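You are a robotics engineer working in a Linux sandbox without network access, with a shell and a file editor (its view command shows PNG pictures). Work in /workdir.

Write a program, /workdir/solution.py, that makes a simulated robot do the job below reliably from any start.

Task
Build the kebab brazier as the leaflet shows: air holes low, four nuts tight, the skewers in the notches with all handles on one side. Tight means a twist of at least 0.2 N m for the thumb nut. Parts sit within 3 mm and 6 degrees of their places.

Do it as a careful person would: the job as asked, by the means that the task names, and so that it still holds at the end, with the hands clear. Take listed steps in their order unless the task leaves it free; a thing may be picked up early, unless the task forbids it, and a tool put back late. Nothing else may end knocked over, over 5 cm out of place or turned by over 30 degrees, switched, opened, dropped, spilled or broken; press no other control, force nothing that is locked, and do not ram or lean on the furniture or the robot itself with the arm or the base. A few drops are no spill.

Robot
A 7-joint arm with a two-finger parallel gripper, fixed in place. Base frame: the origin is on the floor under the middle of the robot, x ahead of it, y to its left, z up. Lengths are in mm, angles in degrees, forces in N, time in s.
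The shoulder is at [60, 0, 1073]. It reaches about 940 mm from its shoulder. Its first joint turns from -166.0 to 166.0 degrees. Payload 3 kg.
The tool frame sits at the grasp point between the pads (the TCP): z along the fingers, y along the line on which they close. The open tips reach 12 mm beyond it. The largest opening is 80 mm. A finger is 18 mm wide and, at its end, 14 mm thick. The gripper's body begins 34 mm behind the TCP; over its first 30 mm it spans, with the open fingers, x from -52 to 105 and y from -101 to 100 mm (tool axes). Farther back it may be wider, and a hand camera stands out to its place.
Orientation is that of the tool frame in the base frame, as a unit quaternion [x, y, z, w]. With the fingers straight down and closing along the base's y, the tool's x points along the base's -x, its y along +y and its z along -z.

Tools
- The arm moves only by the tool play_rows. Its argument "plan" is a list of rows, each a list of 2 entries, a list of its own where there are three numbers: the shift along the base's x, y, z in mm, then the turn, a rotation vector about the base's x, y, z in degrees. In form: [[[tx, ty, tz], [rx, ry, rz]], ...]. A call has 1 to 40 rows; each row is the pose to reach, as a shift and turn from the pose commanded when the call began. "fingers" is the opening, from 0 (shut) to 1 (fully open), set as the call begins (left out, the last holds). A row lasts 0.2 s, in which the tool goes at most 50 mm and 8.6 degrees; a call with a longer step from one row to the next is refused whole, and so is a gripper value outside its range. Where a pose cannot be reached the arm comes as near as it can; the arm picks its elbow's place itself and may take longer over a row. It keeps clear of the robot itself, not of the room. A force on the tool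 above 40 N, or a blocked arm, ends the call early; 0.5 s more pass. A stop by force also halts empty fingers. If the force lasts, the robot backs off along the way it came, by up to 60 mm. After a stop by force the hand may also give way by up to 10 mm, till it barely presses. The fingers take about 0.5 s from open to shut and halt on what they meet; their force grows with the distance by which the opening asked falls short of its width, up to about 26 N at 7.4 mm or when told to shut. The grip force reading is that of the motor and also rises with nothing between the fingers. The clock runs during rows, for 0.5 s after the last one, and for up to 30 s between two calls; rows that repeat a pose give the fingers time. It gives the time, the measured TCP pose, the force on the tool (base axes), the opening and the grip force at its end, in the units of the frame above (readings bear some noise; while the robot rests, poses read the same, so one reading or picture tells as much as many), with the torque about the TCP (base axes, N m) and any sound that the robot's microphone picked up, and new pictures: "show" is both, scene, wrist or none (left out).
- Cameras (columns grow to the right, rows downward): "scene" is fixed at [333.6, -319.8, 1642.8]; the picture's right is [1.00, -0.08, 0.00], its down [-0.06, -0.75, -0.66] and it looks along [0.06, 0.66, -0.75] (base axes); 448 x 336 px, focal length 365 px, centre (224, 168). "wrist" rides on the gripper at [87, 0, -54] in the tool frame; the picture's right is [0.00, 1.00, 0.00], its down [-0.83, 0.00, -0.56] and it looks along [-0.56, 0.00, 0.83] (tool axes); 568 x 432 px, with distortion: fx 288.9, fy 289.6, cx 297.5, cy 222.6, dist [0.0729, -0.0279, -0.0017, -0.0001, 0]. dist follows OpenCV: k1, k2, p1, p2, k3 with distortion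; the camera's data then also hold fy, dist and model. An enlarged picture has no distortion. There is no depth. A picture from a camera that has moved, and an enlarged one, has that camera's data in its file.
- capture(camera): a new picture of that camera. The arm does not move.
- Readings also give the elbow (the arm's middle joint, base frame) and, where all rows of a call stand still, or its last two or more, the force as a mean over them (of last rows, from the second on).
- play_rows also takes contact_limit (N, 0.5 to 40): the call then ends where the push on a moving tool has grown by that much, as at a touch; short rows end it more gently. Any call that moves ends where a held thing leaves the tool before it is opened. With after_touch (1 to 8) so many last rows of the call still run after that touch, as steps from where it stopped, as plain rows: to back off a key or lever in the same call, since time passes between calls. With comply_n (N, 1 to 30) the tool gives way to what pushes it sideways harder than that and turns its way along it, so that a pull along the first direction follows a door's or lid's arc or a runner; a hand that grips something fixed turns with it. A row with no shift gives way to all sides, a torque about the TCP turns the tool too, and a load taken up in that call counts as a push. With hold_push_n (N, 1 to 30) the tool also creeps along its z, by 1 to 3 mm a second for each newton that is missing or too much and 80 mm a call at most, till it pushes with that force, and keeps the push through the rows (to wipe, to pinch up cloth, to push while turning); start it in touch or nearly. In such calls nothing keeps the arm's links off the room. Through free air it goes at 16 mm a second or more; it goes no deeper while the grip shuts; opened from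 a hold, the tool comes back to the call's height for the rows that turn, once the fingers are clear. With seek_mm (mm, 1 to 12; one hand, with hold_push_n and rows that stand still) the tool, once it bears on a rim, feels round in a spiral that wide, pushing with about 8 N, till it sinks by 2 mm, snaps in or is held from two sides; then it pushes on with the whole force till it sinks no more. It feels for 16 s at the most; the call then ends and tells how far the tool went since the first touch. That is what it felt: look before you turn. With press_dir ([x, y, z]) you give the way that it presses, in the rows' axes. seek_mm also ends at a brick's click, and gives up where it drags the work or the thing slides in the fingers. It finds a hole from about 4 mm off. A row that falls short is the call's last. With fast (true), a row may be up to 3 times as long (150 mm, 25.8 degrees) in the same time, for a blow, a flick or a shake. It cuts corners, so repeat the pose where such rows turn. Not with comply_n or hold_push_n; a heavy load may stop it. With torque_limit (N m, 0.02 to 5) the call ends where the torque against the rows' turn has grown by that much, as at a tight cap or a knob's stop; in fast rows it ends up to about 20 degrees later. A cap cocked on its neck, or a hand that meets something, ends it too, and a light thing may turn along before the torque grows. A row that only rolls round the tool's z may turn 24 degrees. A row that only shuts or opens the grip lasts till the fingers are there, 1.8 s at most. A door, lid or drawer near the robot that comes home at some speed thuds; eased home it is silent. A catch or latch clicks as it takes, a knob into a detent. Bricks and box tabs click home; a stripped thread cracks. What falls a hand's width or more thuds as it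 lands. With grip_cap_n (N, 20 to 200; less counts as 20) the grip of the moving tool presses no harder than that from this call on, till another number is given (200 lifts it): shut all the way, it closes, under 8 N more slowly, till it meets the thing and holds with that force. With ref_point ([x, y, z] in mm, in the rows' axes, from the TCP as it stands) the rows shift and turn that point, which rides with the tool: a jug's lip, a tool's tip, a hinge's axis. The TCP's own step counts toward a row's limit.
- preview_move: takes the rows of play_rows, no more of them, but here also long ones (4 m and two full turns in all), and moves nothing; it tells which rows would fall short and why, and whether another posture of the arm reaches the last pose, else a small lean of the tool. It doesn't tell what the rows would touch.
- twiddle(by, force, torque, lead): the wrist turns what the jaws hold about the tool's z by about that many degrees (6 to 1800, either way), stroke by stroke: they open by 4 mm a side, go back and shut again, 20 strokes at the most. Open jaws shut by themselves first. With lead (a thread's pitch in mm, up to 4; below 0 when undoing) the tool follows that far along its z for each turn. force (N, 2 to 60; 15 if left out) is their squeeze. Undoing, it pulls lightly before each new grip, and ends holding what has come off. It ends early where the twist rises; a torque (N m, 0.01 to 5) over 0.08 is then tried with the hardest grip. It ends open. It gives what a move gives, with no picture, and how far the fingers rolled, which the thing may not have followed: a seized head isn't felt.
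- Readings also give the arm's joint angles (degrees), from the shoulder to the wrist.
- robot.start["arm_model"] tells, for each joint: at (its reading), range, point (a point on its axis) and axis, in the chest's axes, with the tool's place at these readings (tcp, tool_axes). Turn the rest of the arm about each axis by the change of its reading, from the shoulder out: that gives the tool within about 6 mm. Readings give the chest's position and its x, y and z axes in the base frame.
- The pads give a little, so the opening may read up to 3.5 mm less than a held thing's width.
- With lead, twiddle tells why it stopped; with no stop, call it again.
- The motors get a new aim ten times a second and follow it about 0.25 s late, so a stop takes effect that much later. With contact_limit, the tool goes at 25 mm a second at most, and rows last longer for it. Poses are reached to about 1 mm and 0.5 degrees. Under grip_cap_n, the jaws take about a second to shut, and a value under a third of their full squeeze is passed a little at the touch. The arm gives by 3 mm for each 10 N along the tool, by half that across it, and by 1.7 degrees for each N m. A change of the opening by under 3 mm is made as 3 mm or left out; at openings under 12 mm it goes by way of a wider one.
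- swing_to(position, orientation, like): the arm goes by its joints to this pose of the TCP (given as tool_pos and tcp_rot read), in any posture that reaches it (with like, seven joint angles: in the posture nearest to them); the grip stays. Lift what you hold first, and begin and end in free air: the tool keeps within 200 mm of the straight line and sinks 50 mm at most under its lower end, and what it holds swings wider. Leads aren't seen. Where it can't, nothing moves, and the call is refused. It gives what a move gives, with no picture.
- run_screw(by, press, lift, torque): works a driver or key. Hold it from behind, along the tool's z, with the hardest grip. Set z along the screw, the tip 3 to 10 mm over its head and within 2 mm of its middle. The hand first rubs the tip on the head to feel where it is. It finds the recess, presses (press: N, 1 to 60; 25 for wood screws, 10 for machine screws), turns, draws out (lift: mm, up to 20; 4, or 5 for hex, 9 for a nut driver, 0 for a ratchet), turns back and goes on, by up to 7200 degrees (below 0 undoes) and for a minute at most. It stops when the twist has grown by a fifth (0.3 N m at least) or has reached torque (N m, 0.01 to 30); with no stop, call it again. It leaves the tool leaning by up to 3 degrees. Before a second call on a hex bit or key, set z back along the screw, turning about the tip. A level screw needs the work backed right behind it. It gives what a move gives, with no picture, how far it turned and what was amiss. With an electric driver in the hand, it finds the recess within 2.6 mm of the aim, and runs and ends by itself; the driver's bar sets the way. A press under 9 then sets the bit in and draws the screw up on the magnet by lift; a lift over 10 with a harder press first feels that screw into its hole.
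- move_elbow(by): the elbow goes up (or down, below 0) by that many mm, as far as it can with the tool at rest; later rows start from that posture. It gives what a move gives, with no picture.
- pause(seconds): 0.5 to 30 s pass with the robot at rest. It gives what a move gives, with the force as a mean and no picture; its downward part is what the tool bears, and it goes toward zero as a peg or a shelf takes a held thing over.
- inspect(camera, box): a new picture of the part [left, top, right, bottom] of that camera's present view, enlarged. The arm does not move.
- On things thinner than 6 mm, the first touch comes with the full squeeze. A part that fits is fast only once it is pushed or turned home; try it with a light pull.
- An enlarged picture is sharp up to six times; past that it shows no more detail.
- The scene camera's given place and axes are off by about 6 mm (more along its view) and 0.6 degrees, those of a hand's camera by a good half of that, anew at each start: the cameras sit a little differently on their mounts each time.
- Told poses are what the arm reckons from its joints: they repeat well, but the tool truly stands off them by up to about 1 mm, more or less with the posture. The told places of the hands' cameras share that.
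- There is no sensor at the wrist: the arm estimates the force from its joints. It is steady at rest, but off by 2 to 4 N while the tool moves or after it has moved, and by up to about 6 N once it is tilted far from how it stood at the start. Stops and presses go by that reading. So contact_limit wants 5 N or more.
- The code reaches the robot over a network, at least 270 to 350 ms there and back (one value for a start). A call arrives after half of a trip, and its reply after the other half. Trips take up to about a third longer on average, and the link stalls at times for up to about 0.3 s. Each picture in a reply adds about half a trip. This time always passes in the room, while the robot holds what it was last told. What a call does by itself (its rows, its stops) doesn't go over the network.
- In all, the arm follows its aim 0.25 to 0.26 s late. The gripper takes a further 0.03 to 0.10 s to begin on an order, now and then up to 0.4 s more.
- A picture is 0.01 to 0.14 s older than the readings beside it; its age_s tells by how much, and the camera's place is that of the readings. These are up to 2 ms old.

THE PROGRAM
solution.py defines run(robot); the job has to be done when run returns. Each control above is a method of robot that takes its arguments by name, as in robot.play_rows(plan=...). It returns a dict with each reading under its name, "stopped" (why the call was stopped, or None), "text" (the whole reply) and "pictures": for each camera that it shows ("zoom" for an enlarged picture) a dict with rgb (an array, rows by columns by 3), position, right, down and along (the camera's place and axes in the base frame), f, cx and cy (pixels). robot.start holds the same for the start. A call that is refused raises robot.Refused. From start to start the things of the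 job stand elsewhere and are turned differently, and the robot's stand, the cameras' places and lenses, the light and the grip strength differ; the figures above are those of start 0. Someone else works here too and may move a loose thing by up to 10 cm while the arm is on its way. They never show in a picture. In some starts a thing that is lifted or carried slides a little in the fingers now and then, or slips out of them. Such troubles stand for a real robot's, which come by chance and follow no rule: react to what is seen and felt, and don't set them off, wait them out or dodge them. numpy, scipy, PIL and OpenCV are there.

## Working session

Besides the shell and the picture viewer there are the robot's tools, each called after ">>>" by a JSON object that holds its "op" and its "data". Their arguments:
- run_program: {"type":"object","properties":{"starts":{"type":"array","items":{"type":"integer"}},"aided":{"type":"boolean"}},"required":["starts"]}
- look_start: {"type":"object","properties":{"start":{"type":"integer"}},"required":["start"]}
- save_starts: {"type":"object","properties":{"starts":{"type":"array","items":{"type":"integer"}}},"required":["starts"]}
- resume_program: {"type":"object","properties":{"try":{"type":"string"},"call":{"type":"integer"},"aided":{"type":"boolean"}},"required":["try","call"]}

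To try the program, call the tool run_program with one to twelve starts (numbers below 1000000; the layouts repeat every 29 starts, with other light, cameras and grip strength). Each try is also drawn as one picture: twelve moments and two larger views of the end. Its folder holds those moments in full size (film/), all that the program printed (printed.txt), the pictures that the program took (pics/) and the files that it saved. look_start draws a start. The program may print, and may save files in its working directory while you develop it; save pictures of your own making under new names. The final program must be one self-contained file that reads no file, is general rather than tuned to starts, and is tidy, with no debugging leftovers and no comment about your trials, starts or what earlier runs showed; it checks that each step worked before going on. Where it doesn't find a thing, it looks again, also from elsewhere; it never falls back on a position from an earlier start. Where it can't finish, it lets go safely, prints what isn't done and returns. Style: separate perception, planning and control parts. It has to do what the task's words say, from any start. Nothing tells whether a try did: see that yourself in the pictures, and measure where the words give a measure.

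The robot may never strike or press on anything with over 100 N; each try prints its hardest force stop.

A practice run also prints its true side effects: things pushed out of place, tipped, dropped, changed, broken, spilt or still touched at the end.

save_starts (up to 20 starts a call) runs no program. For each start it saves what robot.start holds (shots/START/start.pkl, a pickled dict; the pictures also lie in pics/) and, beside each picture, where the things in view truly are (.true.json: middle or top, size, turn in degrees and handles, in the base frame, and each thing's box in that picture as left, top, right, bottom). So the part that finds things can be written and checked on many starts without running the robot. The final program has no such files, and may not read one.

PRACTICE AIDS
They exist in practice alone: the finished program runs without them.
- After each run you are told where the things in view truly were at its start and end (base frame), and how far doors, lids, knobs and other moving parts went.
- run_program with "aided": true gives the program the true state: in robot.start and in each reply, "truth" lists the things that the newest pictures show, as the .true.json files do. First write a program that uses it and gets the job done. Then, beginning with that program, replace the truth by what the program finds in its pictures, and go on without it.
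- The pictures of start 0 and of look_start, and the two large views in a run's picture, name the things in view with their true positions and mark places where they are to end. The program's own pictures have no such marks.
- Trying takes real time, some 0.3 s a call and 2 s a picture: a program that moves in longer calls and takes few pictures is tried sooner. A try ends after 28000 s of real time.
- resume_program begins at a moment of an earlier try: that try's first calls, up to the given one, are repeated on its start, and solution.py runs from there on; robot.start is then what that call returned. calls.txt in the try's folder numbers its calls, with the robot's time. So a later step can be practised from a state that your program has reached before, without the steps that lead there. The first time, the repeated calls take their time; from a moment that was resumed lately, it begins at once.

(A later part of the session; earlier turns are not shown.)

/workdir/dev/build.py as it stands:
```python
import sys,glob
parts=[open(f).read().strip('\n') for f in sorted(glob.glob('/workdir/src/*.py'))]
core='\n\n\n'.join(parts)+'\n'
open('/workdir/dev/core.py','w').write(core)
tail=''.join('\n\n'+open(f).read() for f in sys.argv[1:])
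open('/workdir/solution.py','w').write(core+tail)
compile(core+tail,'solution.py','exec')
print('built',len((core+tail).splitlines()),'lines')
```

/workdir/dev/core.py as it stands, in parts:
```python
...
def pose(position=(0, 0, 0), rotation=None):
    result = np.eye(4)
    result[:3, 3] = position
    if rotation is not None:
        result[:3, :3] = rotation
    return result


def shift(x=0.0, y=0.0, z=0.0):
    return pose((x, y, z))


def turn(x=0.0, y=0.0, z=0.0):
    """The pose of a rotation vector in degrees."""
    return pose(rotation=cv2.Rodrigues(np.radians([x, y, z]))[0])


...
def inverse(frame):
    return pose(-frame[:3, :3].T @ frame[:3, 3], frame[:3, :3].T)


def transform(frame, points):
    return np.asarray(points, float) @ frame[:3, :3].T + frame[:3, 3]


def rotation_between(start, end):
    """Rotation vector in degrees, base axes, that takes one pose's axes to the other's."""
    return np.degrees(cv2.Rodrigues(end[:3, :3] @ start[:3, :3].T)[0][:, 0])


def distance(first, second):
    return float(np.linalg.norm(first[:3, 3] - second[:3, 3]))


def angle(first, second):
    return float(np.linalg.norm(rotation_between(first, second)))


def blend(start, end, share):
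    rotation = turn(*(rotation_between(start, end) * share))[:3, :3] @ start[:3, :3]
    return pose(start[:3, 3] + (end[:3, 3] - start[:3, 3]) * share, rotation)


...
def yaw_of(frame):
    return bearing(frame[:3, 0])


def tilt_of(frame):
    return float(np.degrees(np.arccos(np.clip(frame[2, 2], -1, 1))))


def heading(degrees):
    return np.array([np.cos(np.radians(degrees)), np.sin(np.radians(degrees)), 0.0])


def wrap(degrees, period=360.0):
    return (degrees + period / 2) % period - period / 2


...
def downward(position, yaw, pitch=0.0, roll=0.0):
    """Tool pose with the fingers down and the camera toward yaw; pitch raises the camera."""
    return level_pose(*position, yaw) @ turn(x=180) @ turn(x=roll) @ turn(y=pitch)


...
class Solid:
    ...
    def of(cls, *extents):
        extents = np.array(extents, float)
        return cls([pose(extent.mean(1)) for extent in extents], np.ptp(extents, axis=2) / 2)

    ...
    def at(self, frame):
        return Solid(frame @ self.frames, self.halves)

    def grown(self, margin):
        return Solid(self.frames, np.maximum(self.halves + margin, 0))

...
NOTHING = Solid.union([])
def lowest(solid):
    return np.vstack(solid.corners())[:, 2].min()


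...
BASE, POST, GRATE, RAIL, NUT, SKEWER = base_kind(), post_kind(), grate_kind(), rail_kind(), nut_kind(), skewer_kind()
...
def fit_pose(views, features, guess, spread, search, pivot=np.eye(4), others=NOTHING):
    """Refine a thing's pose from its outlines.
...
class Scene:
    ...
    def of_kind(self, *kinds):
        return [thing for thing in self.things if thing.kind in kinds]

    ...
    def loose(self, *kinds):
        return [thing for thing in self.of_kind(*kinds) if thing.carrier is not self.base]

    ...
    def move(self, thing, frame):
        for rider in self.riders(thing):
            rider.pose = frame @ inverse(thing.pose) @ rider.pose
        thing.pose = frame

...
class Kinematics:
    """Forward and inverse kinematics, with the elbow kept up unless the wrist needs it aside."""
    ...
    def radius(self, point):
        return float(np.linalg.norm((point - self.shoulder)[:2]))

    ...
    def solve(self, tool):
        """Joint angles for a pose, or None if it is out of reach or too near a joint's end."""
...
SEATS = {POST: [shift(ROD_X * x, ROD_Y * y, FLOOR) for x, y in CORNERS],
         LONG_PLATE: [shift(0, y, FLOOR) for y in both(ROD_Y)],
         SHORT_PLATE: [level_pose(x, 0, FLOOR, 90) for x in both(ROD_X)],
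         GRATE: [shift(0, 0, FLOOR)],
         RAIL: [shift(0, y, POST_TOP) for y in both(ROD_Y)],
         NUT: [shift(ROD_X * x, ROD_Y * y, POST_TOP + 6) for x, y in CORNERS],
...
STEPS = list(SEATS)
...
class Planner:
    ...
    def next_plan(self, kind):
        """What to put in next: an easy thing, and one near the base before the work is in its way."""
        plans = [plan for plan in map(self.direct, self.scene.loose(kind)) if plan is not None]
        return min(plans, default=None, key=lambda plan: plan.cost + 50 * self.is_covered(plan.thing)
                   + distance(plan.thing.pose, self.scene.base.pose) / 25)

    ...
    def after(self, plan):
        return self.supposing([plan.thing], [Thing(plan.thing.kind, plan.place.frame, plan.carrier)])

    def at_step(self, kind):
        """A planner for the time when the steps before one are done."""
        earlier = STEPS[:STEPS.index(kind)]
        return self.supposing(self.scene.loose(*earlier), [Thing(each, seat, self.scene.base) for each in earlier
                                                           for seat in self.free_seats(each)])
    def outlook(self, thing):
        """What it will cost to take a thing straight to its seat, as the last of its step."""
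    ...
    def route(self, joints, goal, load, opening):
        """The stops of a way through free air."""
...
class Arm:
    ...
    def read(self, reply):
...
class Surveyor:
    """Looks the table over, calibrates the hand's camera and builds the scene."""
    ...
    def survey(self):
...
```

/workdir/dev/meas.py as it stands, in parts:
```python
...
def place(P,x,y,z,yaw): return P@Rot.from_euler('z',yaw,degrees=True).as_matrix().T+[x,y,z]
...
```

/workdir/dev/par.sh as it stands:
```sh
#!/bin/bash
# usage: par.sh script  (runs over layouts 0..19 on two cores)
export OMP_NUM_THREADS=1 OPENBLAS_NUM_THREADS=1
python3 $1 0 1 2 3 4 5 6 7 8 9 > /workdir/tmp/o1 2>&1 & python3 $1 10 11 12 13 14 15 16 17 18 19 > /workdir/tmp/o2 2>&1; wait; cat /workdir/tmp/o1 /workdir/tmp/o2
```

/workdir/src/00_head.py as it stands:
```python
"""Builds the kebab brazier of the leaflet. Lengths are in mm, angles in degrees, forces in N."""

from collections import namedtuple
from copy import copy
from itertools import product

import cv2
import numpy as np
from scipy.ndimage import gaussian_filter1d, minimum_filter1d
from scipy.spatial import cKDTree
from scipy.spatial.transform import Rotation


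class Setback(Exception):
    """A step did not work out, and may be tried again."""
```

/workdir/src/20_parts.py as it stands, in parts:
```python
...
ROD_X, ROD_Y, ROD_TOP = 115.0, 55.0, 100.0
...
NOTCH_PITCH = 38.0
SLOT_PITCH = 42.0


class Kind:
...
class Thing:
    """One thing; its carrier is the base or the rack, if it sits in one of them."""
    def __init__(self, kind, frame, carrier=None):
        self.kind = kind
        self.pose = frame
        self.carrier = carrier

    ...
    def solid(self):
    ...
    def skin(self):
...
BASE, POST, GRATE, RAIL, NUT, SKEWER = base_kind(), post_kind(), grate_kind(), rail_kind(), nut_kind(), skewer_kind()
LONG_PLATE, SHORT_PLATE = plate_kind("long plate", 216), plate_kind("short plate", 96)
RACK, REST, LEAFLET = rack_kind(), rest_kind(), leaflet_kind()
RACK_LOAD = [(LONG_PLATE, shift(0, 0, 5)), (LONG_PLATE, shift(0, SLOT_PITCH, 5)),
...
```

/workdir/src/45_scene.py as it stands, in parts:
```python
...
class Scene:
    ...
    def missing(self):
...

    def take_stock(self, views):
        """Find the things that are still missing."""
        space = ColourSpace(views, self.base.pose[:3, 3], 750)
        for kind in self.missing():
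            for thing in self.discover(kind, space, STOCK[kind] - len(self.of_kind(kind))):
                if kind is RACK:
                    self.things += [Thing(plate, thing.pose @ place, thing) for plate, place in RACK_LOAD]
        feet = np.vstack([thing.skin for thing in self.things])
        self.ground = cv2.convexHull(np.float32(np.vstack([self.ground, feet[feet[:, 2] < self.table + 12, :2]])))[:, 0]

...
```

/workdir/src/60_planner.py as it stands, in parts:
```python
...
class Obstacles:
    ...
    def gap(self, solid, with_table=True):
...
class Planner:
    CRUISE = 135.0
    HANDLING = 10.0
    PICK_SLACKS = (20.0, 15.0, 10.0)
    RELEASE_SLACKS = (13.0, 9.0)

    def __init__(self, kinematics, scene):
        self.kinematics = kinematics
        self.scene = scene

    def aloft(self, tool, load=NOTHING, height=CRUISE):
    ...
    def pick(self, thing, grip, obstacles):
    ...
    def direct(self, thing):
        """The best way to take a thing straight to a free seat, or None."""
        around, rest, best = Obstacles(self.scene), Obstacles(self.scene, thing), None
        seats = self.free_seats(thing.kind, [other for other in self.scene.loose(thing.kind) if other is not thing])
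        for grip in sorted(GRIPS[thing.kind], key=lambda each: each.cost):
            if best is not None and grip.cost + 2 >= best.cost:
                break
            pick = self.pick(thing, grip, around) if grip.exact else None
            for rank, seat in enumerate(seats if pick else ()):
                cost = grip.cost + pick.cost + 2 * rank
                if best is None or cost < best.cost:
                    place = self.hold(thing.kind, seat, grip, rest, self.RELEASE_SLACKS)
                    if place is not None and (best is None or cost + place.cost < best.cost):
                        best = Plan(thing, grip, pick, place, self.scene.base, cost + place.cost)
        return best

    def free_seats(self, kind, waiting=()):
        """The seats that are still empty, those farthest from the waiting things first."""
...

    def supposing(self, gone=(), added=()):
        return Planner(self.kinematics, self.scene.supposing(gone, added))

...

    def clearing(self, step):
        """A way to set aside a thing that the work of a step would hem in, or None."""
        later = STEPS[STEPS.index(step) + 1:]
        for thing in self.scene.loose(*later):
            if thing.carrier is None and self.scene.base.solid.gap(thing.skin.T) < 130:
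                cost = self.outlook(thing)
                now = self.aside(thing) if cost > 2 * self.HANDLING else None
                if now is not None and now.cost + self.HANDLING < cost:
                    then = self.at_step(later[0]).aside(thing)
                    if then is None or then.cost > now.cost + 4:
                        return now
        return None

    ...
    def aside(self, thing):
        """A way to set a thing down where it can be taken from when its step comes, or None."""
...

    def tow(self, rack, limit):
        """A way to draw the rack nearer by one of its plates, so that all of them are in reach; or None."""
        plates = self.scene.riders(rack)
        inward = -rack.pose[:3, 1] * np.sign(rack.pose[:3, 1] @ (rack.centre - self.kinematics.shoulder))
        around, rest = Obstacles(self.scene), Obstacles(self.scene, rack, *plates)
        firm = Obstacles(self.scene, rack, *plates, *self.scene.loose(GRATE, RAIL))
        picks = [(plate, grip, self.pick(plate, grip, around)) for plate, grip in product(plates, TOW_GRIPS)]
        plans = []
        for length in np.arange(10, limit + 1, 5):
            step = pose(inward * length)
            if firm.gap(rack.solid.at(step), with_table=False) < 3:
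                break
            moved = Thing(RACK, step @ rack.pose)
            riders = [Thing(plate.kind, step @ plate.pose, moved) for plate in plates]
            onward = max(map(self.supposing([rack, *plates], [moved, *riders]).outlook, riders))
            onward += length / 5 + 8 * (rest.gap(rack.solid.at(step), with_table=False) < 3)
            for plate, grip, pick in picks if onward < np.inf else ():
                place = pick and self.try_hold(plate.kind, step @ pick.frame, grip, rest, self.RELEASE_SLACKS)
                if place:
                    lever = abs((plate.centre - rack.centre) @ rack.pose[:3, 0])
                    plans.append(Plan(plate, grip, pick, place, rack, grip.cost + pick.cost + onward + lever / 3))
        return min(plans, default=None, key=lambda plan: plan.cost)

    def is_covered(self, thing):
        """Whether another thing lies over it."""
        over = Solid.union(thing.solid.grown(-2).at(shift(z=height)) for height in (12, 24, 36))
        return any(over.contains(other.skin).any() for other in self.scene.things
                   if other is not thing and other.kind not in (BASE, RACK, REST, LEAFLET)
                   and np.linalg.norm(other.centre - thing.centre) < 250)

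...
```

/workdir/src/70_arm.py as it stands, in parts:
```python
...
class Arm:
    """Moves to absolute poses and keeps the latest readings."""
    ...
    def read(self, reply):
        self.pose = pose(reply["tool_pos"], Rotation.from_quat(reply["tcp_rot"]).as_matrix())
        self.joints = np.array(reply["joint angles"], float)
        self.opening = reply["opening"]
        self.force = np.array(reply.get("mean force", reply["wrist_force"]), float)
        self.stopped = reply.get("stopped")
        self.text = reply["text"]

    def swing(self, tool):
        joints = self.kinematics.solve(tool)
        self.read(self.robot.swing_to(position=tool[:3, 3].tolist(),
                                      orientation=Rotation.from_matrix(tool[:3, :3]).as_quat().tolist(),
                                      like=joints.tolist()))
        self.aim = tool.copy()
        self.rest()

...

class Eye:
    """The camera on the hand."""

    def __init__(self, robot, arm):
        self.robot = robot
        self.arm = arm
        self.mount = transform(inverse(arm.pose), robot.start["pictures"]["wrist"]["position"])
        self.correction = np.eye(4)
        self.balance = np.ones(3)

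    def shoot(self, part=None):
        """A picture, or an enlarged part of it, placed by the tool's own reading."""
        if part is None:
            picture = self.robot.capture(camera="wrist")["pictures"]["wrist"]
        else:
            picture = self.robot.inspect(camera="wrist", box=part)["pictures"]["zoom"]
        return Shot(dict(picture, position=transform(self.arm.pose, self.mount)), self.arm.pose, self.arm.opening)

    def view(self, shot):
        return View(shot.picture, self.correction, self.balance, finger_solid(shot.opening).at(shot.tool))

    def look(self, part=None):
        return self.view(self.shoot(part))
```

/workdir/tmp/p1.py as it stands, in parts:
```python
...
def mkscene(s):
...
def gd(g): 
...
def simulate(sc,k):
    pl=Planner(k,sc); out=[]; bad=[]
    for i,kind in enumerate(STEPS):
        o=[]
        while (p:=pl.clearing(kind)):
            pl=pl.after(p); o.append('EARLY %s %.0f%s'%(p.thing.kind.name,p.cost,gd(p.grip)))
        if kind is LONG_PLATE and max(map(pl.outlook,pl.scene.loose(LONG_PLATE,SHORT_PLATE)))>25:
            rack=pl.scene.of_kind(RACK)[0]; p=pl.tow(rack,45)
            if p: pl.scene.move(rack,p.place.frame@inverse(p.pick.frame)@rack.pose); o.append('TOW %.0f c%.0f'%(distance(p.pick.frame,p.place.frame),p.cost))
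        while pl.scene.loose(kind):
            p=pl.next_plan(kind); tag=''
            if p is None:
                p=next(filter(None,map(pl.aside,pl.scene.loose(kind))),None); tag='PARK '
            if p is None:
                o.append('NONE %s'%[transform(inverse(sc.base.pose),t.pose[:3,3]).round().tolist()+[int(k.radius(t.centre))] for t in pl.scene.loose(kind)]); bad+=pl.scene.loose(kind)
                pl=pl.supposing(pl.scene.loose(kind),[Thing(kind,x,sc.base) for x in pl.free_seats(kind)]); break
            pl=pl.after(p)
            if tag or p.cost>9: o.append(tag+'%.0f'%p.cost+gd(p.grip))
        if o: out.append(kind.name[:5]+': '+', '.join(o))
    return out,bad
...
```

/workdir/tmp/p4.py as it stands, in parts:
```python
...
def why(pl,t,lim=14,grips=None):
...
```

```bash
cd /workdir && cat > tmp/p5.py <<'EOF'
import sys; sys.path.insert(0,'/workdir/tmp')
from p4 import *
for s in ('6','18'):
    sc,st=mkscene(s); k=Kinematics(st); pl=Planner(k,sc).at_step(SKEWER); Bi=inverse(sc.base.pose)
    print([ (transform(Bi,t.pose[:3,3]).round(),round(pl.outlook(t))) for t in sc.loose(SKEWER)])
    while (p:=pl.next_plan(SKEWER)): print(s,transform(Bi,p.thing.pose[:3,3]),transform(Bi,p.place.frame[:3,3]),p.cost,gd(p.grip)); pl=pl.after(p)
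    for t in pl.scene.loose(SKEWER): why(pl,t,4)
sc,st=mkscene(18); k=Kinematics(st); pl=Planner(k,sc); t=max(sc.loose(POST),key=lambda t:k.radius(t.centre)); why(pl,t,8)
EOF
python3 tmp/p5.py
```

```text
[(array([459., -66.,   6.]), 27), (array([353., -28.,  24.]), 5), (array([309., -31.,  24.]), 5), (array([171., -24.,   6.]), 14), (array([220., -36.,  24.]), 5)]
6 [220.13 -36.44  24.5 ] [-76.  -23.5  89. ] 1.653491504643156e-07 (x-70 y180 r0 p0)
6 [308.54 -31.1   24.5 ] [ -0.  -23.5  89. ] 4.11582184213315 (x-70 y180 r0 p0)
6 [352.62 -28.07  24.5 ] [ 76.  -23.5  89. ] 4.00000019398846 (x-70 y180 r0 p0)
6 [458.72 -65.74   6.01] [-38.  -23.5  89. ] 26.11280539822555 (x5 y0 r0 p-13)
   (x-108 y0 r0 p45) slack 266 body 7.5 (skewer) fing 2.5 (skewer) True
   (x-108 y179 r10 p-6) slack 192 body 5.0 (skewer) fing -1.8 (skewer) True
   (x-108 y-1 r-10 p6) slack 192 body 5.0 (skewer) fing -1.8 (skewer) True
   (x-108 y178 r10 p-13) slack 209 body 5.3 (skewer) fing -1.9 (skewer) True
[(array([228.,  17.,  24.]), 28), (array([185.,  26.,  24.]), 38), (array([427., -78.,   6.]), 11), (array([272.,   9.,  24.]), 5), (array([315.,   1.,  24.]), 5)]
18 [271.65   8.95  24.5 ] [-76.  -23.5  89. ] 2.2556445388516306 (x-70 y180 r0 p0)
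18 [314.98   0.64  24.5 ] [  0.  -23.5  89. ] 2.0000003370168873 (x-70 y180 r0 p0)
18 [426.52 -77.97   6.03] [-38.  -23.5  89. ] 11.436890725637296 (x-70 y0 r0 p6)
18 [228.45  17.2   24.5 ] [ 76.  -23.5  89. ] 27.196445719660375 (x-108 y-10 r-10 p44)
   (x-70 y7 r-20 p-20) slack 32 body -2.7 (nut) fing 0.5 (skewer) True
   (x-70 y-173 r20 p20) slack 32 body -2.7 (nut) fing 0.5 (skewer) True
   (x-70 y5 r-20 p-12) slack 62 body -6.8 (nut) fing 0.7 (skewer) True
   (x-70 y-175 r20 p12) slack 62 body -6.8 (nut) fing 0.7 (skewer) True
   (x0 y45 r0 p26) slack -0 body 4.9 (long plate) fing 4.9 (post) False
   (x0 y-22 r0 p26) slack -1 body 4.4 (long plate) fing 6.2 (post) False
   (x0 y45 r0 p26) slack -1 body 1.3 (long plate) fing 4.9 (post) False
   (x0 y0 r0 p38) slack 5 body 1.2 (long plate) fing 5.0 (post) True
   (x0 y0 r0 p32) slack -2 body 3.6 (long plate) fing 5.0 (post) False
   (x0 y-22 r0 p26) slack -2 body 0.6 (long plate) fing 6.2 (post) False
   (x0 y0 r0 p32) slack -3 body 3.0 (long plate) fing 5.0 (post) False
   (x0 y0 r0 p38) slack 4 body -0.1 (long plate) fing 5.0 (post) True
```

```bash
cd /workdir && python3 - <<'EOF'
p='src/60_planner.py'; s=open(p).read()
s=s.replace("cost = grip.cost + pick.cost + 2 * rank","cost = grip.cost + pick.cost + 5 * rank")
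s=s.replace("HANDLING = 10.0","HANDLING = 6.0\n    AWKWARD = 20.0\n    TOW_LIMIT = 40.0")
s=s.replace("if cost > 2 * self.HANDLING else None","if cost > self.AWKWARD else None")
s=s.replace('''    def clearing(self, step):''','''    def prospect(self, thing):
        """The same, with a halt on the way if need be."""
        cost = self.outlook(thing)
        plan = self.aside(thing) if cost == np.inf and thing.carrier is None else None
        return cost if plan is None else plan.cost + self.HANDLING

    def clearing(self, step):''')
old=s[s.index("    def tow(self"):s.index("        inward = -rack")]
new='''    def towing(self, step):
        """A way to draw the rack nearer by one of its plates, if it stands too far or in the way; or None."""
        rack = self.scene.of_kind(RACK)[0]
        plates = self.scene.riders(rack)
        wanted = [thing for thing in self.scene.loose(step)
                  if rack.solid.gap(thing.skin.T) < 100 and self.prospect(thing) > (25 if thing in plates else 60)]
        if not wanted:
            return None
        limit = self.TOW_LIMIT - distance(rack.pose, rack.home)
'''
s=s.replace(old,new)
s=s.replace('''            moved = Thing(RACK, step @ rack.pose)
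            riders = [Thing(plate.kind, step @ plate.pose, moved) for plate in plates]
            onward = max(map(self.supposing([rack, *plates], [moved, *riders]).outlook, riders))
''','''            moved = Thing(RACK, step @ rack.pose)
            riders = {plate: Thing(plate.kind, step @ plate.pose, moved) for plate in plates}
            planner = self.supposing([rack, *plates], [moved, *riders.values()])
            onward = max(planner.prospect(riders.get(thing, thing)) for thing in wanted)
''')
a=s.index("    def towing("); b=s.index("    def is_covered(")
s=s[:a]+s[a:b].replace("step = pose(inward","pull = pose(inward").replace("at(step)","at(pull)").replace("step @","pull @")+s[b:]
s=s.replace('''    def supposing(self, gone=(), added=()):
        return Planner''','''    def next_move(self, kind):
        """The next thing to do toward a step, or None if the arm can get at none of its things."""
        begun = len(self.free_seats(kind)) < len(SEATS[kind])
        return ((None if begun else self.clearing(kind) or self.towing(kind)) or self.next_plan(kind)
                or next(filter(None, map(self.aside, self.scene.loose(kind))), None) or self.towing(kind))

    def supposing(self, gone=(), added=()):
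        return Planner''')
open(p,'w').write(s)
p='src/20_parts.py'; s=open(p).read()
s=s.replace("        self.pose = frame\n        self.carrier","        self.pose = self.home = frame\n        self.carrier")
open(p,'w').write(s)
p='tmp/p1.py'; s=open(p).read()
a=s.index("        while (p:=pl.clearing"); b=s.index("            if p is None:\n                o.append('NONE")
s=s[:a]+'''        for it in range(30):
            if not pl.scene.loose(kind): break
            p=pl.next_move(kind); tag=''
            if p and p.carrier is None: tag='PARK '+p.thing.kind.name
            if p and p.carrier is not None and p.carrier.kind is RACK:
                pl.scene.move(p.carrier,p.place.frame@inverse(p.pick.frame)@p.carrier.pose); o.append('TOW %.0f c%.0f%s'%(distance(p.pick.frame,p.place.frame),p.cost,gd(p.grip))); continue
'''+s[b:]
s=s.replace("p.cost>9","p.cost>15")
open(p,'w').write(s)
EOF
python3 dev/build.py && timeout 570 dev/par.sh tmp/p1.py
```

```text
built 1483 lines
0 3s 
1 5s skewe: 20(x-90 y180 r0 p-6)
2 7s rail: PARK nut3(x0 y0 r0 p13)
3 4s 
4 27s nut: PARK nut3(x0 y0 r0 p13), PARK nut3(x0 y0 r0 p-13) | skewe: 26(x-108 y0 r0 p32)
5 8s rail: PARK nut3(x0 y0 r0 p13) | skewe: 24(x5 y0 r0 p-6)
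6 9s nut: PARK nut3(x0 y0 r0 p-13) | skewe: 27(x5 y0 r0 p-13)
7 3s skewe: 16(x45 y0 r0 p0)
8 7s long : PARK nut3(x0 y0 r0 p-13) | nut: PARK nut3(x0 y0 r0 p-13)
9 6s nut: PARK nut3(x0 y0 r0 p13) | skewe: 33(x45 y0 r0 p-21)
10 4s skewe: 16(x45 y0 r0 p-13), 15(x-70 y0 r0 p-6)
11 9s long : TOW 20 c14(x0 y0 r0 p0) | nut: PARK nut5(x0 y0 r0 p-21)
12 22s post: 21(x0 y0 r0 p-17) | short: PARK skewer26(x-70 y0 r0 p0) | skewe: 24(x5 y180 r0 p6)
13 5s long : 16(x-27 y0 r0 p13) | skewe: 19(x-108 y180 r0 p-21), 23(x5 y0 r0 p0)
14 5s rail: PARK nut4(x0 y0 r0 p-6)
15 7s long : TOW 40 c33(x0 y0 r0 p0)
16 5s skewe: 16(x-108 y180 r0 p-6)
17 7s rail: PARK nut1(x0 y0 r0 p6)
18 49s post: TOW 10 c30(x0 y0 r0 p-13), 23(x0 y0 r0 p38) | nut: PARK nut3(x0 y0 r0 p-13) | skewe: 28(x45 y180 r0 p0), 38(x-108 y-10 r-10 p44)
19 4s post: PARK nut0(x0 y0 r0 p0)
```

```bash
cd /workdir
cat > src/47_tracking.py <<'EOF'
# ----------------------------------------------------------------------------
# Perception: following a known thing from close by
# ----------------------------------------------------------------------------

def track_standing(scene, thing, views, search, held=NOTHING):
    """The fit of a thing that should still be about where it was."""
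    kind = thing.kind
    features = kind.features[:1] if kind in PLATES else kind.features
    loose = 1.5 * (kind is SKEWER)
    turning = {POST: 8.0, NUT: 0.0}.get(kind, 1.5)
    return fit_pose(views, features, thing.pose, (search, search, loose, loose, loose, turning), search,
                    inverse(thing.pose) @ pose(thing.centre), scene.solid(thing) + held)


def track_held(thing, view, tool):
    """The fit of a thing between the pads, where it may have slid and swung."""
    features = thing.kind.features[1:] if thing.kind in PLATES else thing.kind.features
    pivot = inverse(thing.pose) @ tool
    starts = [tool @ turn(y=swing) @ inverse(pivot) for swing in (0, -4, 4)]
    fits = [fit_pose([view], features, start, (1.5, 0.7, 2.5, 0.7, 3, 0.7), 3, pivot) for start in starts]
    return max(fits, key=lambda fit: fit.count * (1.1 if fit is fits[0] else 1))


def track_seated(scene, thing, view):
    """The fit of a thing that has just been let go of."""
    features = thing.kind.features[:1] if thing.kind in PLATES else thing.kind.features
    turning = {POST: 5.0, NUT: 0.0}.get(thing.kind, 1.5)
    return fit_pose([view], features, thing.pose, (2, 2, 2, 1, 1.5, turning), 4, pose(thing.kind.middle),
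                    scene.solid(thing).grown(-1))
EOF
cat > src/80_handler.py <<'EOF'
# ----------------------------------------------------------------------------
# Control: taking things and setting them down
# ----------------------------------------------------------------------------

class Handler:
    """Carries out plans, and keeps the scene up to date as it does."""

    LAST_LOOK = 40.0
    HOVER = ROD_TOP + 9
    SEEN = 0.35
    SEATED = 4.5
    TIGHT = 0.3

    def __init__(self, arm, eye, planner):
        self.arm = arm
        self.eye = eye
        self.planner = planner
        self.scene = planner.scene
        self.held = None
        self.in_hand = np.eye(4)

    @property
    def load(self):
        return NOTHING if self.held is None else self.held.kind.solid.at(self.in_hand)

    def check_hold(self):
        if self.held is not None:
            self.held.pose = self.arm.pose @ self.in_hand
            if self.arm.opening < 1.0:
                thing, self.held = self.held, None
                raise Setback(f"the {thing.kind.name} slipped out", thing.centre)

    def slide(self, tool, speed=120.0, **options):
        self.arm.slide(tool, speed, **options)
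        self.check_hold()

    def rise(self):
        aloft = self.planner.aloft(self.arm.aim, self.load)
        if aloft[2, 3] > self.arm.aim[2, 3] + 1:
            self.slide(aloft)

    def travel(self, tool):
        for stop in self.planner.route(self.arm.joints, tool, self.load, self.arm.opening):
            self.arm.swing(stop)
            self.check_hold()
            if self.arm.stopped:
                raise Setback("the arm was stopped on its way")

    def sight(self, thing, view, search):
        """Update a thing's pose from a picture."""
        fit = track_standing(self.scene, thing, [view], search, self.load.at(self.arm.pose))
        if fit.support < self.SEEN or fit.count < 15:
            raise Setback(f"the {thing.kind.name} is not where it was", thing.centre)
        self.scene.move(thing, fit.pose)

    def grasp(self, plan):
        thing, grip = plan.thing, plan.grip
        twin = inverse(thing.pose) @ plan.pick.frame
        self.travel(self.planner.aloft(plan.pick.tool, thing.kind.solid.at(inverse(grip.tool))))
        self.sight(thing, self.eye.look(), 7)
        self.slide(shift(z=self.LAST_LOOK) @ thing.pose @ twin @ grip.tool, opening=plan.pick.opening)
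        self.sight(thing, self.eye.look(), 3)
        tool = thing.pose @ twin @ grip.tool
        self.slide(shift(z=self.LAST_LOOK - 10) @ tool)
        self.slide(tool, 40, contact_limit=8)
        if distance(self.arm.pose, tool) > 4:
            raise Setback(f"the hand did not get round the {thing.kind.name}", thing.centre)
        if self.arm.stopped:
            self.slide(shift(z=1.5) @ self.arm.aim)
        self.arm.set_opening(0)
        if not 0.6 * grip.width - 0.5 < self.arm.opening < grip.width + 2.5:
            self.arm.set_opening(plan.pick.opening)
            raise Setback(f"the fingers did not close on the {thing.kind.name}", thing.centre)
        self.in_hand = inverse(grip.tool)

    def lift(self, thing):
        self.scene.things.remove(thing)
        self.held, thing.carrier = thing, None
        self.slide(shift(z=22) @ self.arm.aim, 40)
        self.rise()

    def line_up(self, seat, carrier):
        """Look, and give the tool's pose that takes the held thing to a place on the base or the table."""
        view = self.eye.look()
        fit = track_held(self.held, view, self.arm.pose)
        if fit.support > self.SEEN:
            self.in_hand = inverse(self.arm.pose) @ fit.pose
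        if carrier is None:
            return seat @ inverse(self.in_hand)
        self.sight(carrier, view, 4)
        return carrier.pose @ seat @ inverse(self.in_hand)

    def over(self, tool):
        """The pose from which the held thing is lowered."""
        return shift(z=self.scene.table + self.HOVER - lowest(self.load.at(tool))) @ tool

    def lower(self, tool, push):
        """Go down till the held thing meets something; gives how far over the goal that was."""
        self.slide(shift(z=-2.5) @ tool, 30, contact_limit=push)
        return self.arm.pose[2, 3] - tool[2, 3]

    def deliver(self, plan):
        carrier, kind = plan.carrier, self.held.kind
        seat = plan.place.frame if carrier is None else inverse(carrier.pose) @ plan.place.frame
        self.travel(self.planner.aloft(plan.place.tool, self.load))
        tool = self.line_up(seat, carrier)
        reach = self.SEATED + (NUT_TRAVEL if kind is NUT and carrier is not None else 0)
        for offset in [(0, 0), (0, 0)] + [1.5 * heading(way)[:2] for way in (0, 180, 90, 270)]:
            self.slide(self.over(tool))
            tool = self.line_up(seat, carrier)
            tool = tool @ shift(*offset)
            self.slide(self.over(tool))
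            if self.lower(tool, 6) < reach or self.lower(tool, 10) < reach:
                break
        else:
            raise Setback(f"the {kind.name} does not go in")
        thing, self.held = self.held, None
        thing.pose, thing.carrier = seat if carrier is None else carrier.pose @ seat, carrier
        self.scene.things.append(thing)
        self.arm.set_opening(plan.place.opening)

    def tighten(self, nut, twin):
        """Screw a nut down from where it lies on its rod's thread."""
        tight = nut.pose @ twin
        height = NUT_TRAVEL
        for _ in range(7):
            self.slide(shift(z=max(height, 1.0)) @ tight, 40)
            self.arm.twiddle(by=min(1800, 360 * (max(height, 1.0) + 1.3)), lead=1, torque=self.TIGHT)
            height = self.arm.pose[2, 3] - tight[2, 3]
            tight = pose(tight[:3, 3], downward((0, 0, 0), yaw_of(self.arm.pose))[:3, :3])
            if "torque" in (self.arm.stopped or ""):
                self.arm.twiddle(by=90, lead=1, torque=1.5 * self.TIGHT)
                return
        raise Setback("a nut does not come tight")

    def inspect(self, thing):
        return track_seated(self.scene, thing, self.eye.look())

    def tow(self, plan):
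        pull = pose(plan.place.tool[:3, 3] - plan.pick.tool[:3, 3])
        start = self.arm.pose
        self.slide(pull @ self.arm.aim, 20, contact_limit=20)
        self.scene.move(plan.carrier, pose((self.arm.pose - start)[:3, 3] * (1, 1, 0)) @ plan.carrier.pose)
        self.arm.set_opening(plan.place.opening)
        self.rise()

    def carry_out(self, plan):
        self.grasp(plan)
        if plan.carrier is not None and plan.carrier.kind is RACK:
            return self.tow(plan)
        self.lift(plan.thing)
        self.deliver(plan)
        if plan.thing.kind is NUT and plan.carrier is not None:
            self.tighten(plan.thing, plan.grip.tool)
        self.rise()
        self.inspect(plan.thing)
EOF
cat > src/90_builder.py <<'EOF'
# ----------------------------------------------------------------------------
# The job
# ----------------------------------------------------------------------------

class Builder:
    PATIENCE = 8

    def __init__(self, robot):
        self.arm = Arm(robot)
        self.eye = Eye(robot, self.arm)
        self.surveyor = Surveyor(robot, self.arm, self.eye)
        self.scene = self.surveyor.survey()
        self.planner = Planner(self.arm.kinematics, self.scene)
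        self.handler = Handler(self.arm, self.eye, self.planner)

    def recover(self, setback):
        if self.handler.held is not None:
            raise setback
        self.handler.rise()
        if setback.place is not None:
            self.scene.review(self.look_round(setback.place), setback.place)

    def look_round(self, place):
        kinematics, views = self.arm.kinematics, []
        azimuth = kinematics.azimuth(place)
        centre = np.r_[place[:2], self.scene.table] - max(kinematics.radius(place) - 720, 0) * heading(azimuth)
        for yaw in (345, 270, 180, 95):
            tool = downward(centre + (0, 0, 240) + 20 * heading(azimuth + yaw), azimuth + yaw, 14)
            if kinematics.solve(tool) is not None:
                self.handler.travel(tool)
                if self.arm.opening < Arm.FULL_OPENING - 2:
                    self.arm.set_opening(Arm.FULL_OPENING)
                views.append(self.eye.look())
        return views

    def do_step(self, kind):
        setbacks = 0
        while self.planner.free_seats(kind):
            try:
                plan = self.planner.next_move(kind)
                if plan is None:
                    setbacks = self.PATIENCE
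                    raise Setback(f"no {kind.name} can be taken")
                self.handler.carry_out(plan)
            except Setback as setback:
                setbacks += 1
                if setbacks > self.PATIENCE:
                    raise
                self.recover(setback)

    def build(self):
        for kind in STEPS:
            self.do_step(kind)


def run(robot):
    try:
        Builder(robot).build()
    except Setback as setback:
        print("Not done:", setback)
EOF
python3 - <<'EOF'
p='src/00_head.py'; s=open(p).read()
s=s.rstrip('\n').replace('"""A step did not work out, and may be tried again."""','''"""Something did not work out; place is where things may no longer be as they were."""

    def __init__(self, reason, place=None):
        super().__init__(reason)
        self.place = place
''')
open(p,'w').write(s)
p='src/20_parts.py'; s=open(p).read()
s=s.replace("RACK, REST, LEAFLET =","PLATES = (LONG_PLATE, SHORT_PLATE)\nRACK, REST, LEAFLET =").replace("SLOT_PITCH = 42.0\n","SLOT_PITCH = 42.0\nNUT_TRAVEL = 6.8\n")
open(p,'w').write(s)
p='src/70_arm.py'; s=open(p).read()
a=s.index("    def swing("); b=s.index("class Eye:")
s=s[:a]+'''    def order(self, control, aim, **arguments):
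        try:
            self.read(control(**arguments))
        except self.robot.Refused as refusal:
            raise Setback(f"the robot refused a move: {refusal}") from refusal
        self.aim = self.pose.copy() if self.stopped or aim is None else aim.copy()

    def swing(self, tool):
        self.order(self.robot.swing_to, tool, position=tool[:3, 3].tolist(), like=self.kinematics.solve(tool).tolist(),
                   orientation=Rotation.from_matrix(tool[:3, :3]).as_quat().tolist())
        if not self.stopped:
            self.order(self.robot.pause, tool, seconds=0.5)

    def play(self, poses, opening=None, **options):
        if opening is not None:
            options["fingers"] = float(np.clip(opening / self.FULL_OPENING, 0, 1))
        plan = [[(row[:3, 3] - self.aim[:3, 3]).tolist(), rotation_between(self.aim, row).tolist()] for row in poses]
        self.order(self.robot.play_rows, poses[-1], plan=plan, **options)

    def slide(self, tool, speed=120.0, **options):
        """Go straight to a pose, easing in and out."""
        rows = max(distance(self.aim, tool) / (speed * self.ROW_TIME), angle(self.aim, tool) / 5.0, 1.0)
        rows = min(int(np.ceil(rows)), 38)
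        shares = 0.5 - 0.5 * np.cos(np.pi * np.arange(1, rows + 1) / rows)
        self.play([blend(self.aim, tool, share) for share in shares] + [tool], **options)

    def set_opening(self, width):
        self.play([self.aim] * 4, opening=width)

    def twiddle(self, **arguments):
        self.order(self.robot.twiddle, None, **arguments)


'''+s[b:]
s=s.replace('''        self.force = np.array(reply.get("mean force", reply["wrist_force"]), float)
''','').replace('''        self.text = reply["text"]
''','')
open(p,'w').write(s)
p='src/45_scene.py'; s=open(p).read()
s=s.replace('''    def take_stock(self, views):''','''    def review(self, views, place):
        """Check the loose things round a place, and seek those that are gone."""
        for thing in self.loose(POST, GRATE, RAIL, NUT, SKEWER):
            if np.linalg.norm((thing.centre - place)[:2]) < 130:
                self.things.remove(thing)
        self.take_stock(views)

    def take_stock(self, views):''')
open(p,'w').write(s)
EOF
cat > dev/tail_log.py <<'EOF'
import pickle, time, traceback, sys
LOG=open('out.txt','w'); REC=dict(shots=[],events=[]); G={}
np.set_printoptions(suppress=True,precision=1,linewidth=220)
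def P(*a): print('%4.0f'%G.get('clock',0),*a,file=LOG,flush=True)
NAMES={'post':'corner post','rail':'notched rail','grate':'coal grate','skewer':'short skewer','long plate':'long plate','short plate':'short plate','nut':'thumb nut'}
def terr(kind,frame):
    T=[t for t in G.get('truth') or [] if t['name']==NAMES.get(kind.name)]
    if not T: return ''
    c=transform(frame,kind.middle); t=min(T,key=lambda t:np.linalg.norm(c-t['centre']))
    return 'ERR %s yaw %.1f tilt %.0f/%s'%(c-t['centre'],wrap(yaw_of(frame)-t['yaw']-(90 if kind is SKEWER else 0),360/kind.folds),tilt_of(frame),t.get('tilt'))
def six(a,b):
    d=inverse(a)@b; return np.r_[d[:3,3],rotation_between(np.eye(4),d)]
class Spy:
    def __init__(s,r): s.r=r; s.start=r.start; s.Refused=r.Refused; s.n=0
    def __getattr__(s,name):
        f=getattr(s.r,name)
        def call(**k):
            s.n+=1; rep=f(**k); G['clock']=rep.get('clock',G.get('clock',0)); G['n']=s.n; G['rep']=rep
            if name in('capture','inspect'): G['truth']=rep.get('truth')
            if name=='twiddle': P('  twiddle',k,'rolled',rep.get('fingers rolled'),'z %.1f'%(rep['tool_pos'][2]-740),rep['stopped'])
            elif rep.get('stopped') and 'contact_limit' not in k: P('  STOP',name,rep['stopped'],np.array(rep['tool_pos']))
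            if 'thud' in rep['text'] or 'crack' in rep['text']: P('  SOUND',[l for l in rep['text'].split('\n') if 'thud' in l or 'crack' in l])
            return rep
        return call
def wrapm(cls,name,before=None,after=None):
    f=getattr(cls,name) if isinstance(cls,type) else globals()[name]
    def g(*a,**k):
        if before: before(*a,**k)
        r=f(*a,**k)
        if after: after(r,*a,**k)
        return r
    if isinstance(cls,type): setattr(cls,name,g)
    else: globals()[name]=g
def snap(sc): return [(t.kind.name,t.pose.copy(),t.carrier and t.carrier.kind.name) for t in sc.things]
def ev(what,thing,fit,sc=None,**k): REC['events'].append(dict(what=what,shot=len(REC['shots'])-1,kind=thing.kind.name,guess=thing.pose.copy(),fit=tuple(fit),scene=sc and snap(sc),**k))
def gd(g): return '(x%d z%d y%d r%d p%d)'%(g.tool[0,3],g.tool[2,3],round(yaw_of(g.tool)),round(np.degrees(np.arcsin(g.tool[2,1]))),round(np.degrees(np.arcsin(g.tool[2,0]))))
def on_shot(r,eye,*a):
    G['eye']=eye; REC['shots'].append(dict(n=G['n'],pic={k:v for k,v in r.picture.items() if k!='rgb'},tool=r.tool,opening=r.opening,truth=G.get('truth')))
def on_plan(h,p):
    pickle.dump(dict(things=snap(h.scene),ground=h.scene.ground,table=h.scene.table,corr=h.eye.correction,bal=h.eye.balance,mount=h.eye.mount),open('state%d.pkl'%G['n'],'wb'))
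    Bi=inverse(h.scene.base.pose)
    P('PLAN #%d'%G['n'],p.thing.kind.name,transform(Bi,p.thing.pose[:3,3]).round(),'->',p.carrier and p.carrier.kind.name,transform(Bi,p.place.frame[:3,3]).round(),gd(p.grip),'cost %.0f'%p.cost,'open',p.pick.opening,p.place.opening)
wrapm(Eye,'shoot',after=on_shot)
wrapm(Handler,'carry_out',before=on_plan)
wrapm(None,'track_standing',after=lambda r,sc,t,v,s,held=None:(ev('standing',t,r,sc,held=held and (held.frames,held.halves)),P('  see #%d'%G['n'],t.kind.name,'%.2f/%d'%r[1:],six(t.pose,r.pose)[[0,1,2,5]],terr(t.kind,r.pose))))
wrapm(None,'track_held',after=lambda r,t,v,tool,*a:(ev('held',t,r),P('  held #%d'%G['n'],'%.2f/%d'%r[1:],six(tool,r.pose@inverse(t.pose)@tool),terr(t.kind,r.pose))))
wrapm(None,'track_seated',after=lambda r,sc,t,v,*a:(ev('seated',t,r,sc),P('  seated #%d'%G['n'],'%.2f/%d'%r[1:],six(t.pose,r.pose),terr(t.kind,t.pose))))
wrapm(Handler,'lower',after=lambda r,h,tool,push:P('  lower',push,'gap %.1f'%r,'F',np.array(G['rep']['wrist_force']),'o',h.arm.opening,(h.arm.stopped or '')[:30]))
wrapm(Handler,'grasp',after=lambda r,h,p:P('  grasped',h.arm.opening))
wrapm(Builder,'recover',before=lambda b,s:P('SETBACK #%d'%G['n'],s,s.place),after=lambda r,b,s:P('  missing',[k.name for k in b.scene.missing()]))
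def final_report(sc,T):
    Bi=inverse(sc.base.pose); out=[]
    for kind in STEPS:
        for t in T or []:
            if t['name']==NAMES[kind.name]:
                c=transform(Bi,t['centre']); e=min((c-transform(s,kind.middle) for s in SEATS[kind]),key=np.linalg.norm); out.append('%s %.1f t%s'%(kind.name[:5],np.linalg.norm(e),t.get('tilt')))
    P('FINAL',out)
plain_run=run
def run(robot):
    t0=time.process_time()
    try: plain_run(Spy(robot))
    except Exception: P(traceback.format_exc()); raise
    finally:
        P('END cpu %.0f'%(time.process_time()-t0))
        if 'eye' in G: REC.update(corr=G['eye'].correction,bal=G['eye'].balance)
        REC['start']={k:v for k,v in robot.start.items()}; pickle.dump(REC,open('rec.pkl','wb'))
EOF
python3 dev/build.py dev/tail_log.py
```

```text
built 1819 lines
```

>>> {"op": "run_program", "data": {"starts": [0,2,5,8], "aided": true}}

```text
start 0: the program ran to its end; ended at 284 s after 163 calls; force stops 0; side effects: manghal side1 is still touched; picture: runs/020_start0/film.png
truly, at the start (base frame, mm): corner post middle [287.0, 336.0, 771.0], turned -158.0 degrees; corner post middle [423.0, 654.0, 771.0], turned -127.0 degrees; corner post middle [183.0, 349.0, 771.0], turned -143.0 degrees; corner post middle [464.0, 529.0, 771.0], turned 22.0 degrees; long plate middle [212.0, 778.0, 775.0], turned -50.0 degrees; short plate middle [139.0, 800.0, 775.0], turned -50.0 degrees; notched rail middle [4.0, 521.0, 749.0], turned -48.0 degrees; long plate middle [244.0, 805.0, 775.0], turned -50.0 degrees; short plate middle [222.0, 702.0, 775.0], turned -50.0 degrees; notched rail middle [51.0, 549.0, 749.0], turned -47.0 degrees; coal grate middle [103.0, 623.0, 766.0], turned -36.0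 degrees; short skewer middle [498.0, 275.0, 764.0], turned -46.0 degrees; short skewer middle [696.0, 111.0, 746.0], turned -28.0 degrees; short skewer middle [592.0, 257.0, 764.0], turned -47.0 degrees; short skewer middle [623.0, 225.0, 764.0], turned -47.0 degrees; short skewer middle [653.0, 193.0, 764.0], turned -47.0 degrees
truly, at the end (base frame, mm): corner post middle [422.0, 330.0, 789.0], turned -135.0 degrees; corner post middle [339.0, 571.0, 789.0], turned 135.0 degrees; corner post middle [260.0, 494.0, 789.0], turned -135.0 degrees; corner post middle [500.0, 408.0, 789.0], turned 45.0 degrees; long plate middle [349.0, 410.0, 819.0], turned -45.0 degrees; notched rail middle [4.0, 521.0, 749.0], turned -48.0 degrees; long plate middle [244.0, 805.0, 775.0], turned -50.0 degrees; notched rail middle [51.0, 549.0, 749.0], turned -47.0 degrees; coal grate middle [103.0, 623.0, 766.0], turned -36.0 degrees; short skewer middle [498.0, 275.0, 764.0], turned -46.0 degrees; short skewer middle [696.0, 111.0, 746.0], turned -28.0 degrees; short skewer middle [592.0, 257.0, 764.0], turned -47.0 degrees; short skewer middle [623.0, 225.0, 764.0], turned -47.0 degrees; short skewer middle [653.0, 193.0, 764.0], turned -47.0 degrees; thumb nut middle [353.0, 281.0, 753.0], turned 167.0 degrees; thumb nut middle [112.0, 399.0, 753.0], turned -144.0 degrees
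Not done: the long plate does not go in

start 2: the program ran to its end; ended at 414 s after 244 calls; force stops 0; side effects: manghal grate is still touched; picture: runs/020_start2/film.png
truly, at the start (base frame, mm): corner post middle [446.0, 274.0, 771.0], turned -31.0 degrees; corner post middle [420.0, 315.0, 771.0], turned 107.0 degrees; corner post middle [413.0, 217.0, 771.0], turned -41.0 degrees; corner post middle [339.0, 395.0, 771.0], turned 25.0 degrees; long plate middle [340.0, 664.0, 775.0], turned -43.0 degrees; short plate middle [264.0, 677.0, 775.0], turned -43.0 degrees; notched rail middle [129.0, 460.0, 749.0], turned -53.0 degrees; long plate middle [368.0, 694.0, 775.0], turned -43.0 degrees; short plate middle [357.0, 589.0, 775.0], turned -43.0 degrees; notched rail middle [177.0, 498.0, 749.0], turned -45.0 degrees; coal grate middle [276.0, 541.0, 766.0], turned -52.0 degrees; short skewer middle [793.0, -17.0, 746.0], turned 126.0 degrees; short skewer middle [671.0, 216.0, 746.0], turned -20.0 degrees; short skewer middle [793.0, 204.0, 764.0], turned -50.0 degrees; short skewer middle [821.0, 170.0, 764.0], turned -50.0 degrees; short skewer middle [849.0, 136.0, 764.0], turned -50.0 degrees
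truly, at the end (base frame, mm): corner post middle [479.0, 501.0, 789.0], turned 44.0 degrees; corner post middle [401.0, 422.0, 789.0], turned -135.0 degrees; long plate middle [483.0, 342.0, 788.0], turned -45.0 degrees; short plate middle [440.0, 461.0, 788.0], turned -135.0 degrees; notched rail middle [129.0, 460.0, 749.0], turned -53.0 degrees; long plate middle [561.0, 419.0, 788.0], turned -44.0 degrees; notched rail middle [177.0, 498.0, 749.0], turned -45.0 degrees; coal grate middle [521.0, 382.0, 900.0], turned -45.0 degrees; short skewer middle [793.0, -17.0, 746.0], turned 126.0 degrees; thumb nut middle [324.0, 306.0, 753.0], turned -56.0 degrees; thumb nut middle [592.0, 484.0, 753.0], turned -81.0 degrees; thumb nut middle [375.0, 185.0, 753.0], turned -85.0 degrees; thumb nut middle [524.0, 209.0, 753.0], turned -35.0 degrees; brazier base middle [522.0, 380.0, 790.0], turned -45.0 degrees; brazier leaflet middle [666.0, 641.0, 873.0], turned -54.0 degrees; plate holder middle [340.0, 664.0, 750.0], turned -43.0 degrees
Not done: the base is not where it was

start 5: the program ran to its end; ended at 174 s after 102 calls; force stops 0; side effects: manghal post3 is still touched; picture: runs/020_start5/film.png
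truly, at the start (base frame, mm): corner post middle [319.0, 316.0, 771.0], turned 151.0 degrees; corner post middle [497.0, 580.0, 771.0], turned 99.0 degrees; corner post middle [585.0, 288.0, 771.0], turned 129.0 degrees; corner post middle [591.0, 483.0, 771.0], turned -68.0 degrees; long plate middle [309.0, 712.0, 775.0], turned -59.0 degrees; short plate middle [240.0, 745.0, 775.0], turned -59.0 degrees; notched rail middle [90.0, 496.0, 749.0], turned -44.0 degrees; long plate middle [345.0, 733.0, 775.0], turned -59.0 degrees; short plate middle [306.0, 635.0, 775.0], turned -59.0 degrees; notched rail middle [177.0, 480.0, 749.0], turned -45.0 degrees; coal grate middle [191.0, 629.0, 766.0], turned -46.0 degrees; short skewer middle [664.0, 264.0, 764.0], turned -34.0 degrees; short skewer middle [513.0, 72.0, 746.0], turned -149.0 degrees; short skewer middle [738.0, 259.0, 764.0], turned 130.0 degrees; short skewer middle [773.0, 190.0, 764.0], turned -34.0 degrees; short skewer middle [855.0, 133.0, 746.0], turned 116.0 degrees
truly, at the end (base frame, mm): corner post middle [319.0, 316.0, 771.0], turned 151.0 degrees; corner post middle [497.0, 580.0, 771.0], turned 99.0 degrees; corner post middle [604.0, 379.0, 870.0], turned 137.0 degrees; corner post middle [366.0, 459.0, 789.0], turned -135.0 degrees; long plate middle [309.0, 712.0, 775.0], turned -59.0 degrees; short plate middle [240.0, 745.0, 775.0], turned -59.0 degrees; notched rail middle [90.0, 496.0, 749.0], turned -44.0 degrees; long plate middle [345.0, 733.0, 775.0], turned -59.0 degrees; short plate middle [306.0, 635.0, 775.0], turned -59.0 degrees; notched rail middle [177.0, 480.0, 749.0], turned -45.0 degrees; coal grate middle [191.0, 629.0, 766.0], turned -46.0 degrees;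 short skewer middle [664.0, 264.0, 764.0], turned -34.0 degrees; short skewer middle [513.0, 72.0, 746.0], turned -149.0 degrees; short skewer middle [738.0, 259.0, 764.0], turned 130.0 degrees; short skewer middle [773.0, 190.0, 764.0], turned -34.0 degrees; short skewer middle [855.0, 133.0, 746.0], turned 116.0 degrees
Not done: the post does not go in

start 8: the program ran to its end; ended at 92 s after 50 calls; force stops 0; side effects: manghal post4 is still touched; picture: runs/020_start8/film.png
truly, at the start (base frame, mm): corner post middle [588.0, 608.0, 771.0], turned -98.0 degrees; corner post middle [412.0, 480.0, 771.0], turned 122.0 degrees; corner post middle [513.0, 343.0, 771.0], turned 117.0 degrees; corner post middle [679.0, 511.0, 771.0], turned 112.0 degrees; long plate middle [420.0, 691.0, 775.0], turned -43.0 degrees; short plate middle [345.0, 704.0, 775.0], turned -43.0 degrees; notched rail middle [180.0, 566.0, 749.0], turned -43.0 degrees; long plate middle [449.0, 721.0, 775.0], turned -43.0 degrees; short plate middle [438.0, 616.0, 775.0], turned -43.0 degrees; notched rail middle [258.0, 549.0, 749.0], turned -45.0 degrees; coal grate middle [315.0, 596.0, 766.0], turned -45.0 degrees; short skewer middle [746.0, 247.0, 764.0], turned -44.0 degrees; short skewer middle [778.0, 216.0, 764.0], turned -44.0 degrees; short skewer middle [612.0, 238.0, 746.0], turned -44.0 degrees; short skewer middle [827.0, 176.0, 764.0], turned -46.0 degrees; short skewer middle [872.0, 124.0, 764.0], turned -44.0 degrees
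truly, at the end (base frame, mm): corner post middle [588.0, 608.0, 771.0], turned -98.0 degrees; corner post middle [412.0, 480.0, 771.0], turned 122.0 degrees; corner post middle [513.0, 343.0, 771.0], turned 117.0 degrees; corner post middle [679.0, 511.0, 906.0], turned 112.0 degrees; long plate middle [420.0, 691.0, 775.0], turned -43.0 degrees; long plate middle [449.0, 721.0, 775.0], turned -43.0 degrees; short plate middle [438.0, 616.0, 775.0], turned -43.0 degrees; notched rail middle [258.0, 549.0, 749.0], turned -45.0 degrees; coal grate middle [315.0, 596.0, 766.0], turned -45.0 degrees; short skewer middle [746.0, 247.0, 764.0], turned -44.0 degrees; short skewer middle [778.0, 216.0, 764.0], turned -44.0 degrees; short skewer middle [612.0, 238.0, 746.0], turned -44.0 degrees; short skewer middle [827.0, 176.0, 764.0], turned -46.0 degrees; short skewer middle [872.0, 124.0, 764.0], turned -44.0 degrees; thumb nut middle [632.0, 111.0, 753.0], turned 43.0 degrees; thumb nut middle [652.0, 552.0, 753.0], turned 24.0 degrees
Not done: the robot refused a move: it found no way there; nothing moved
```

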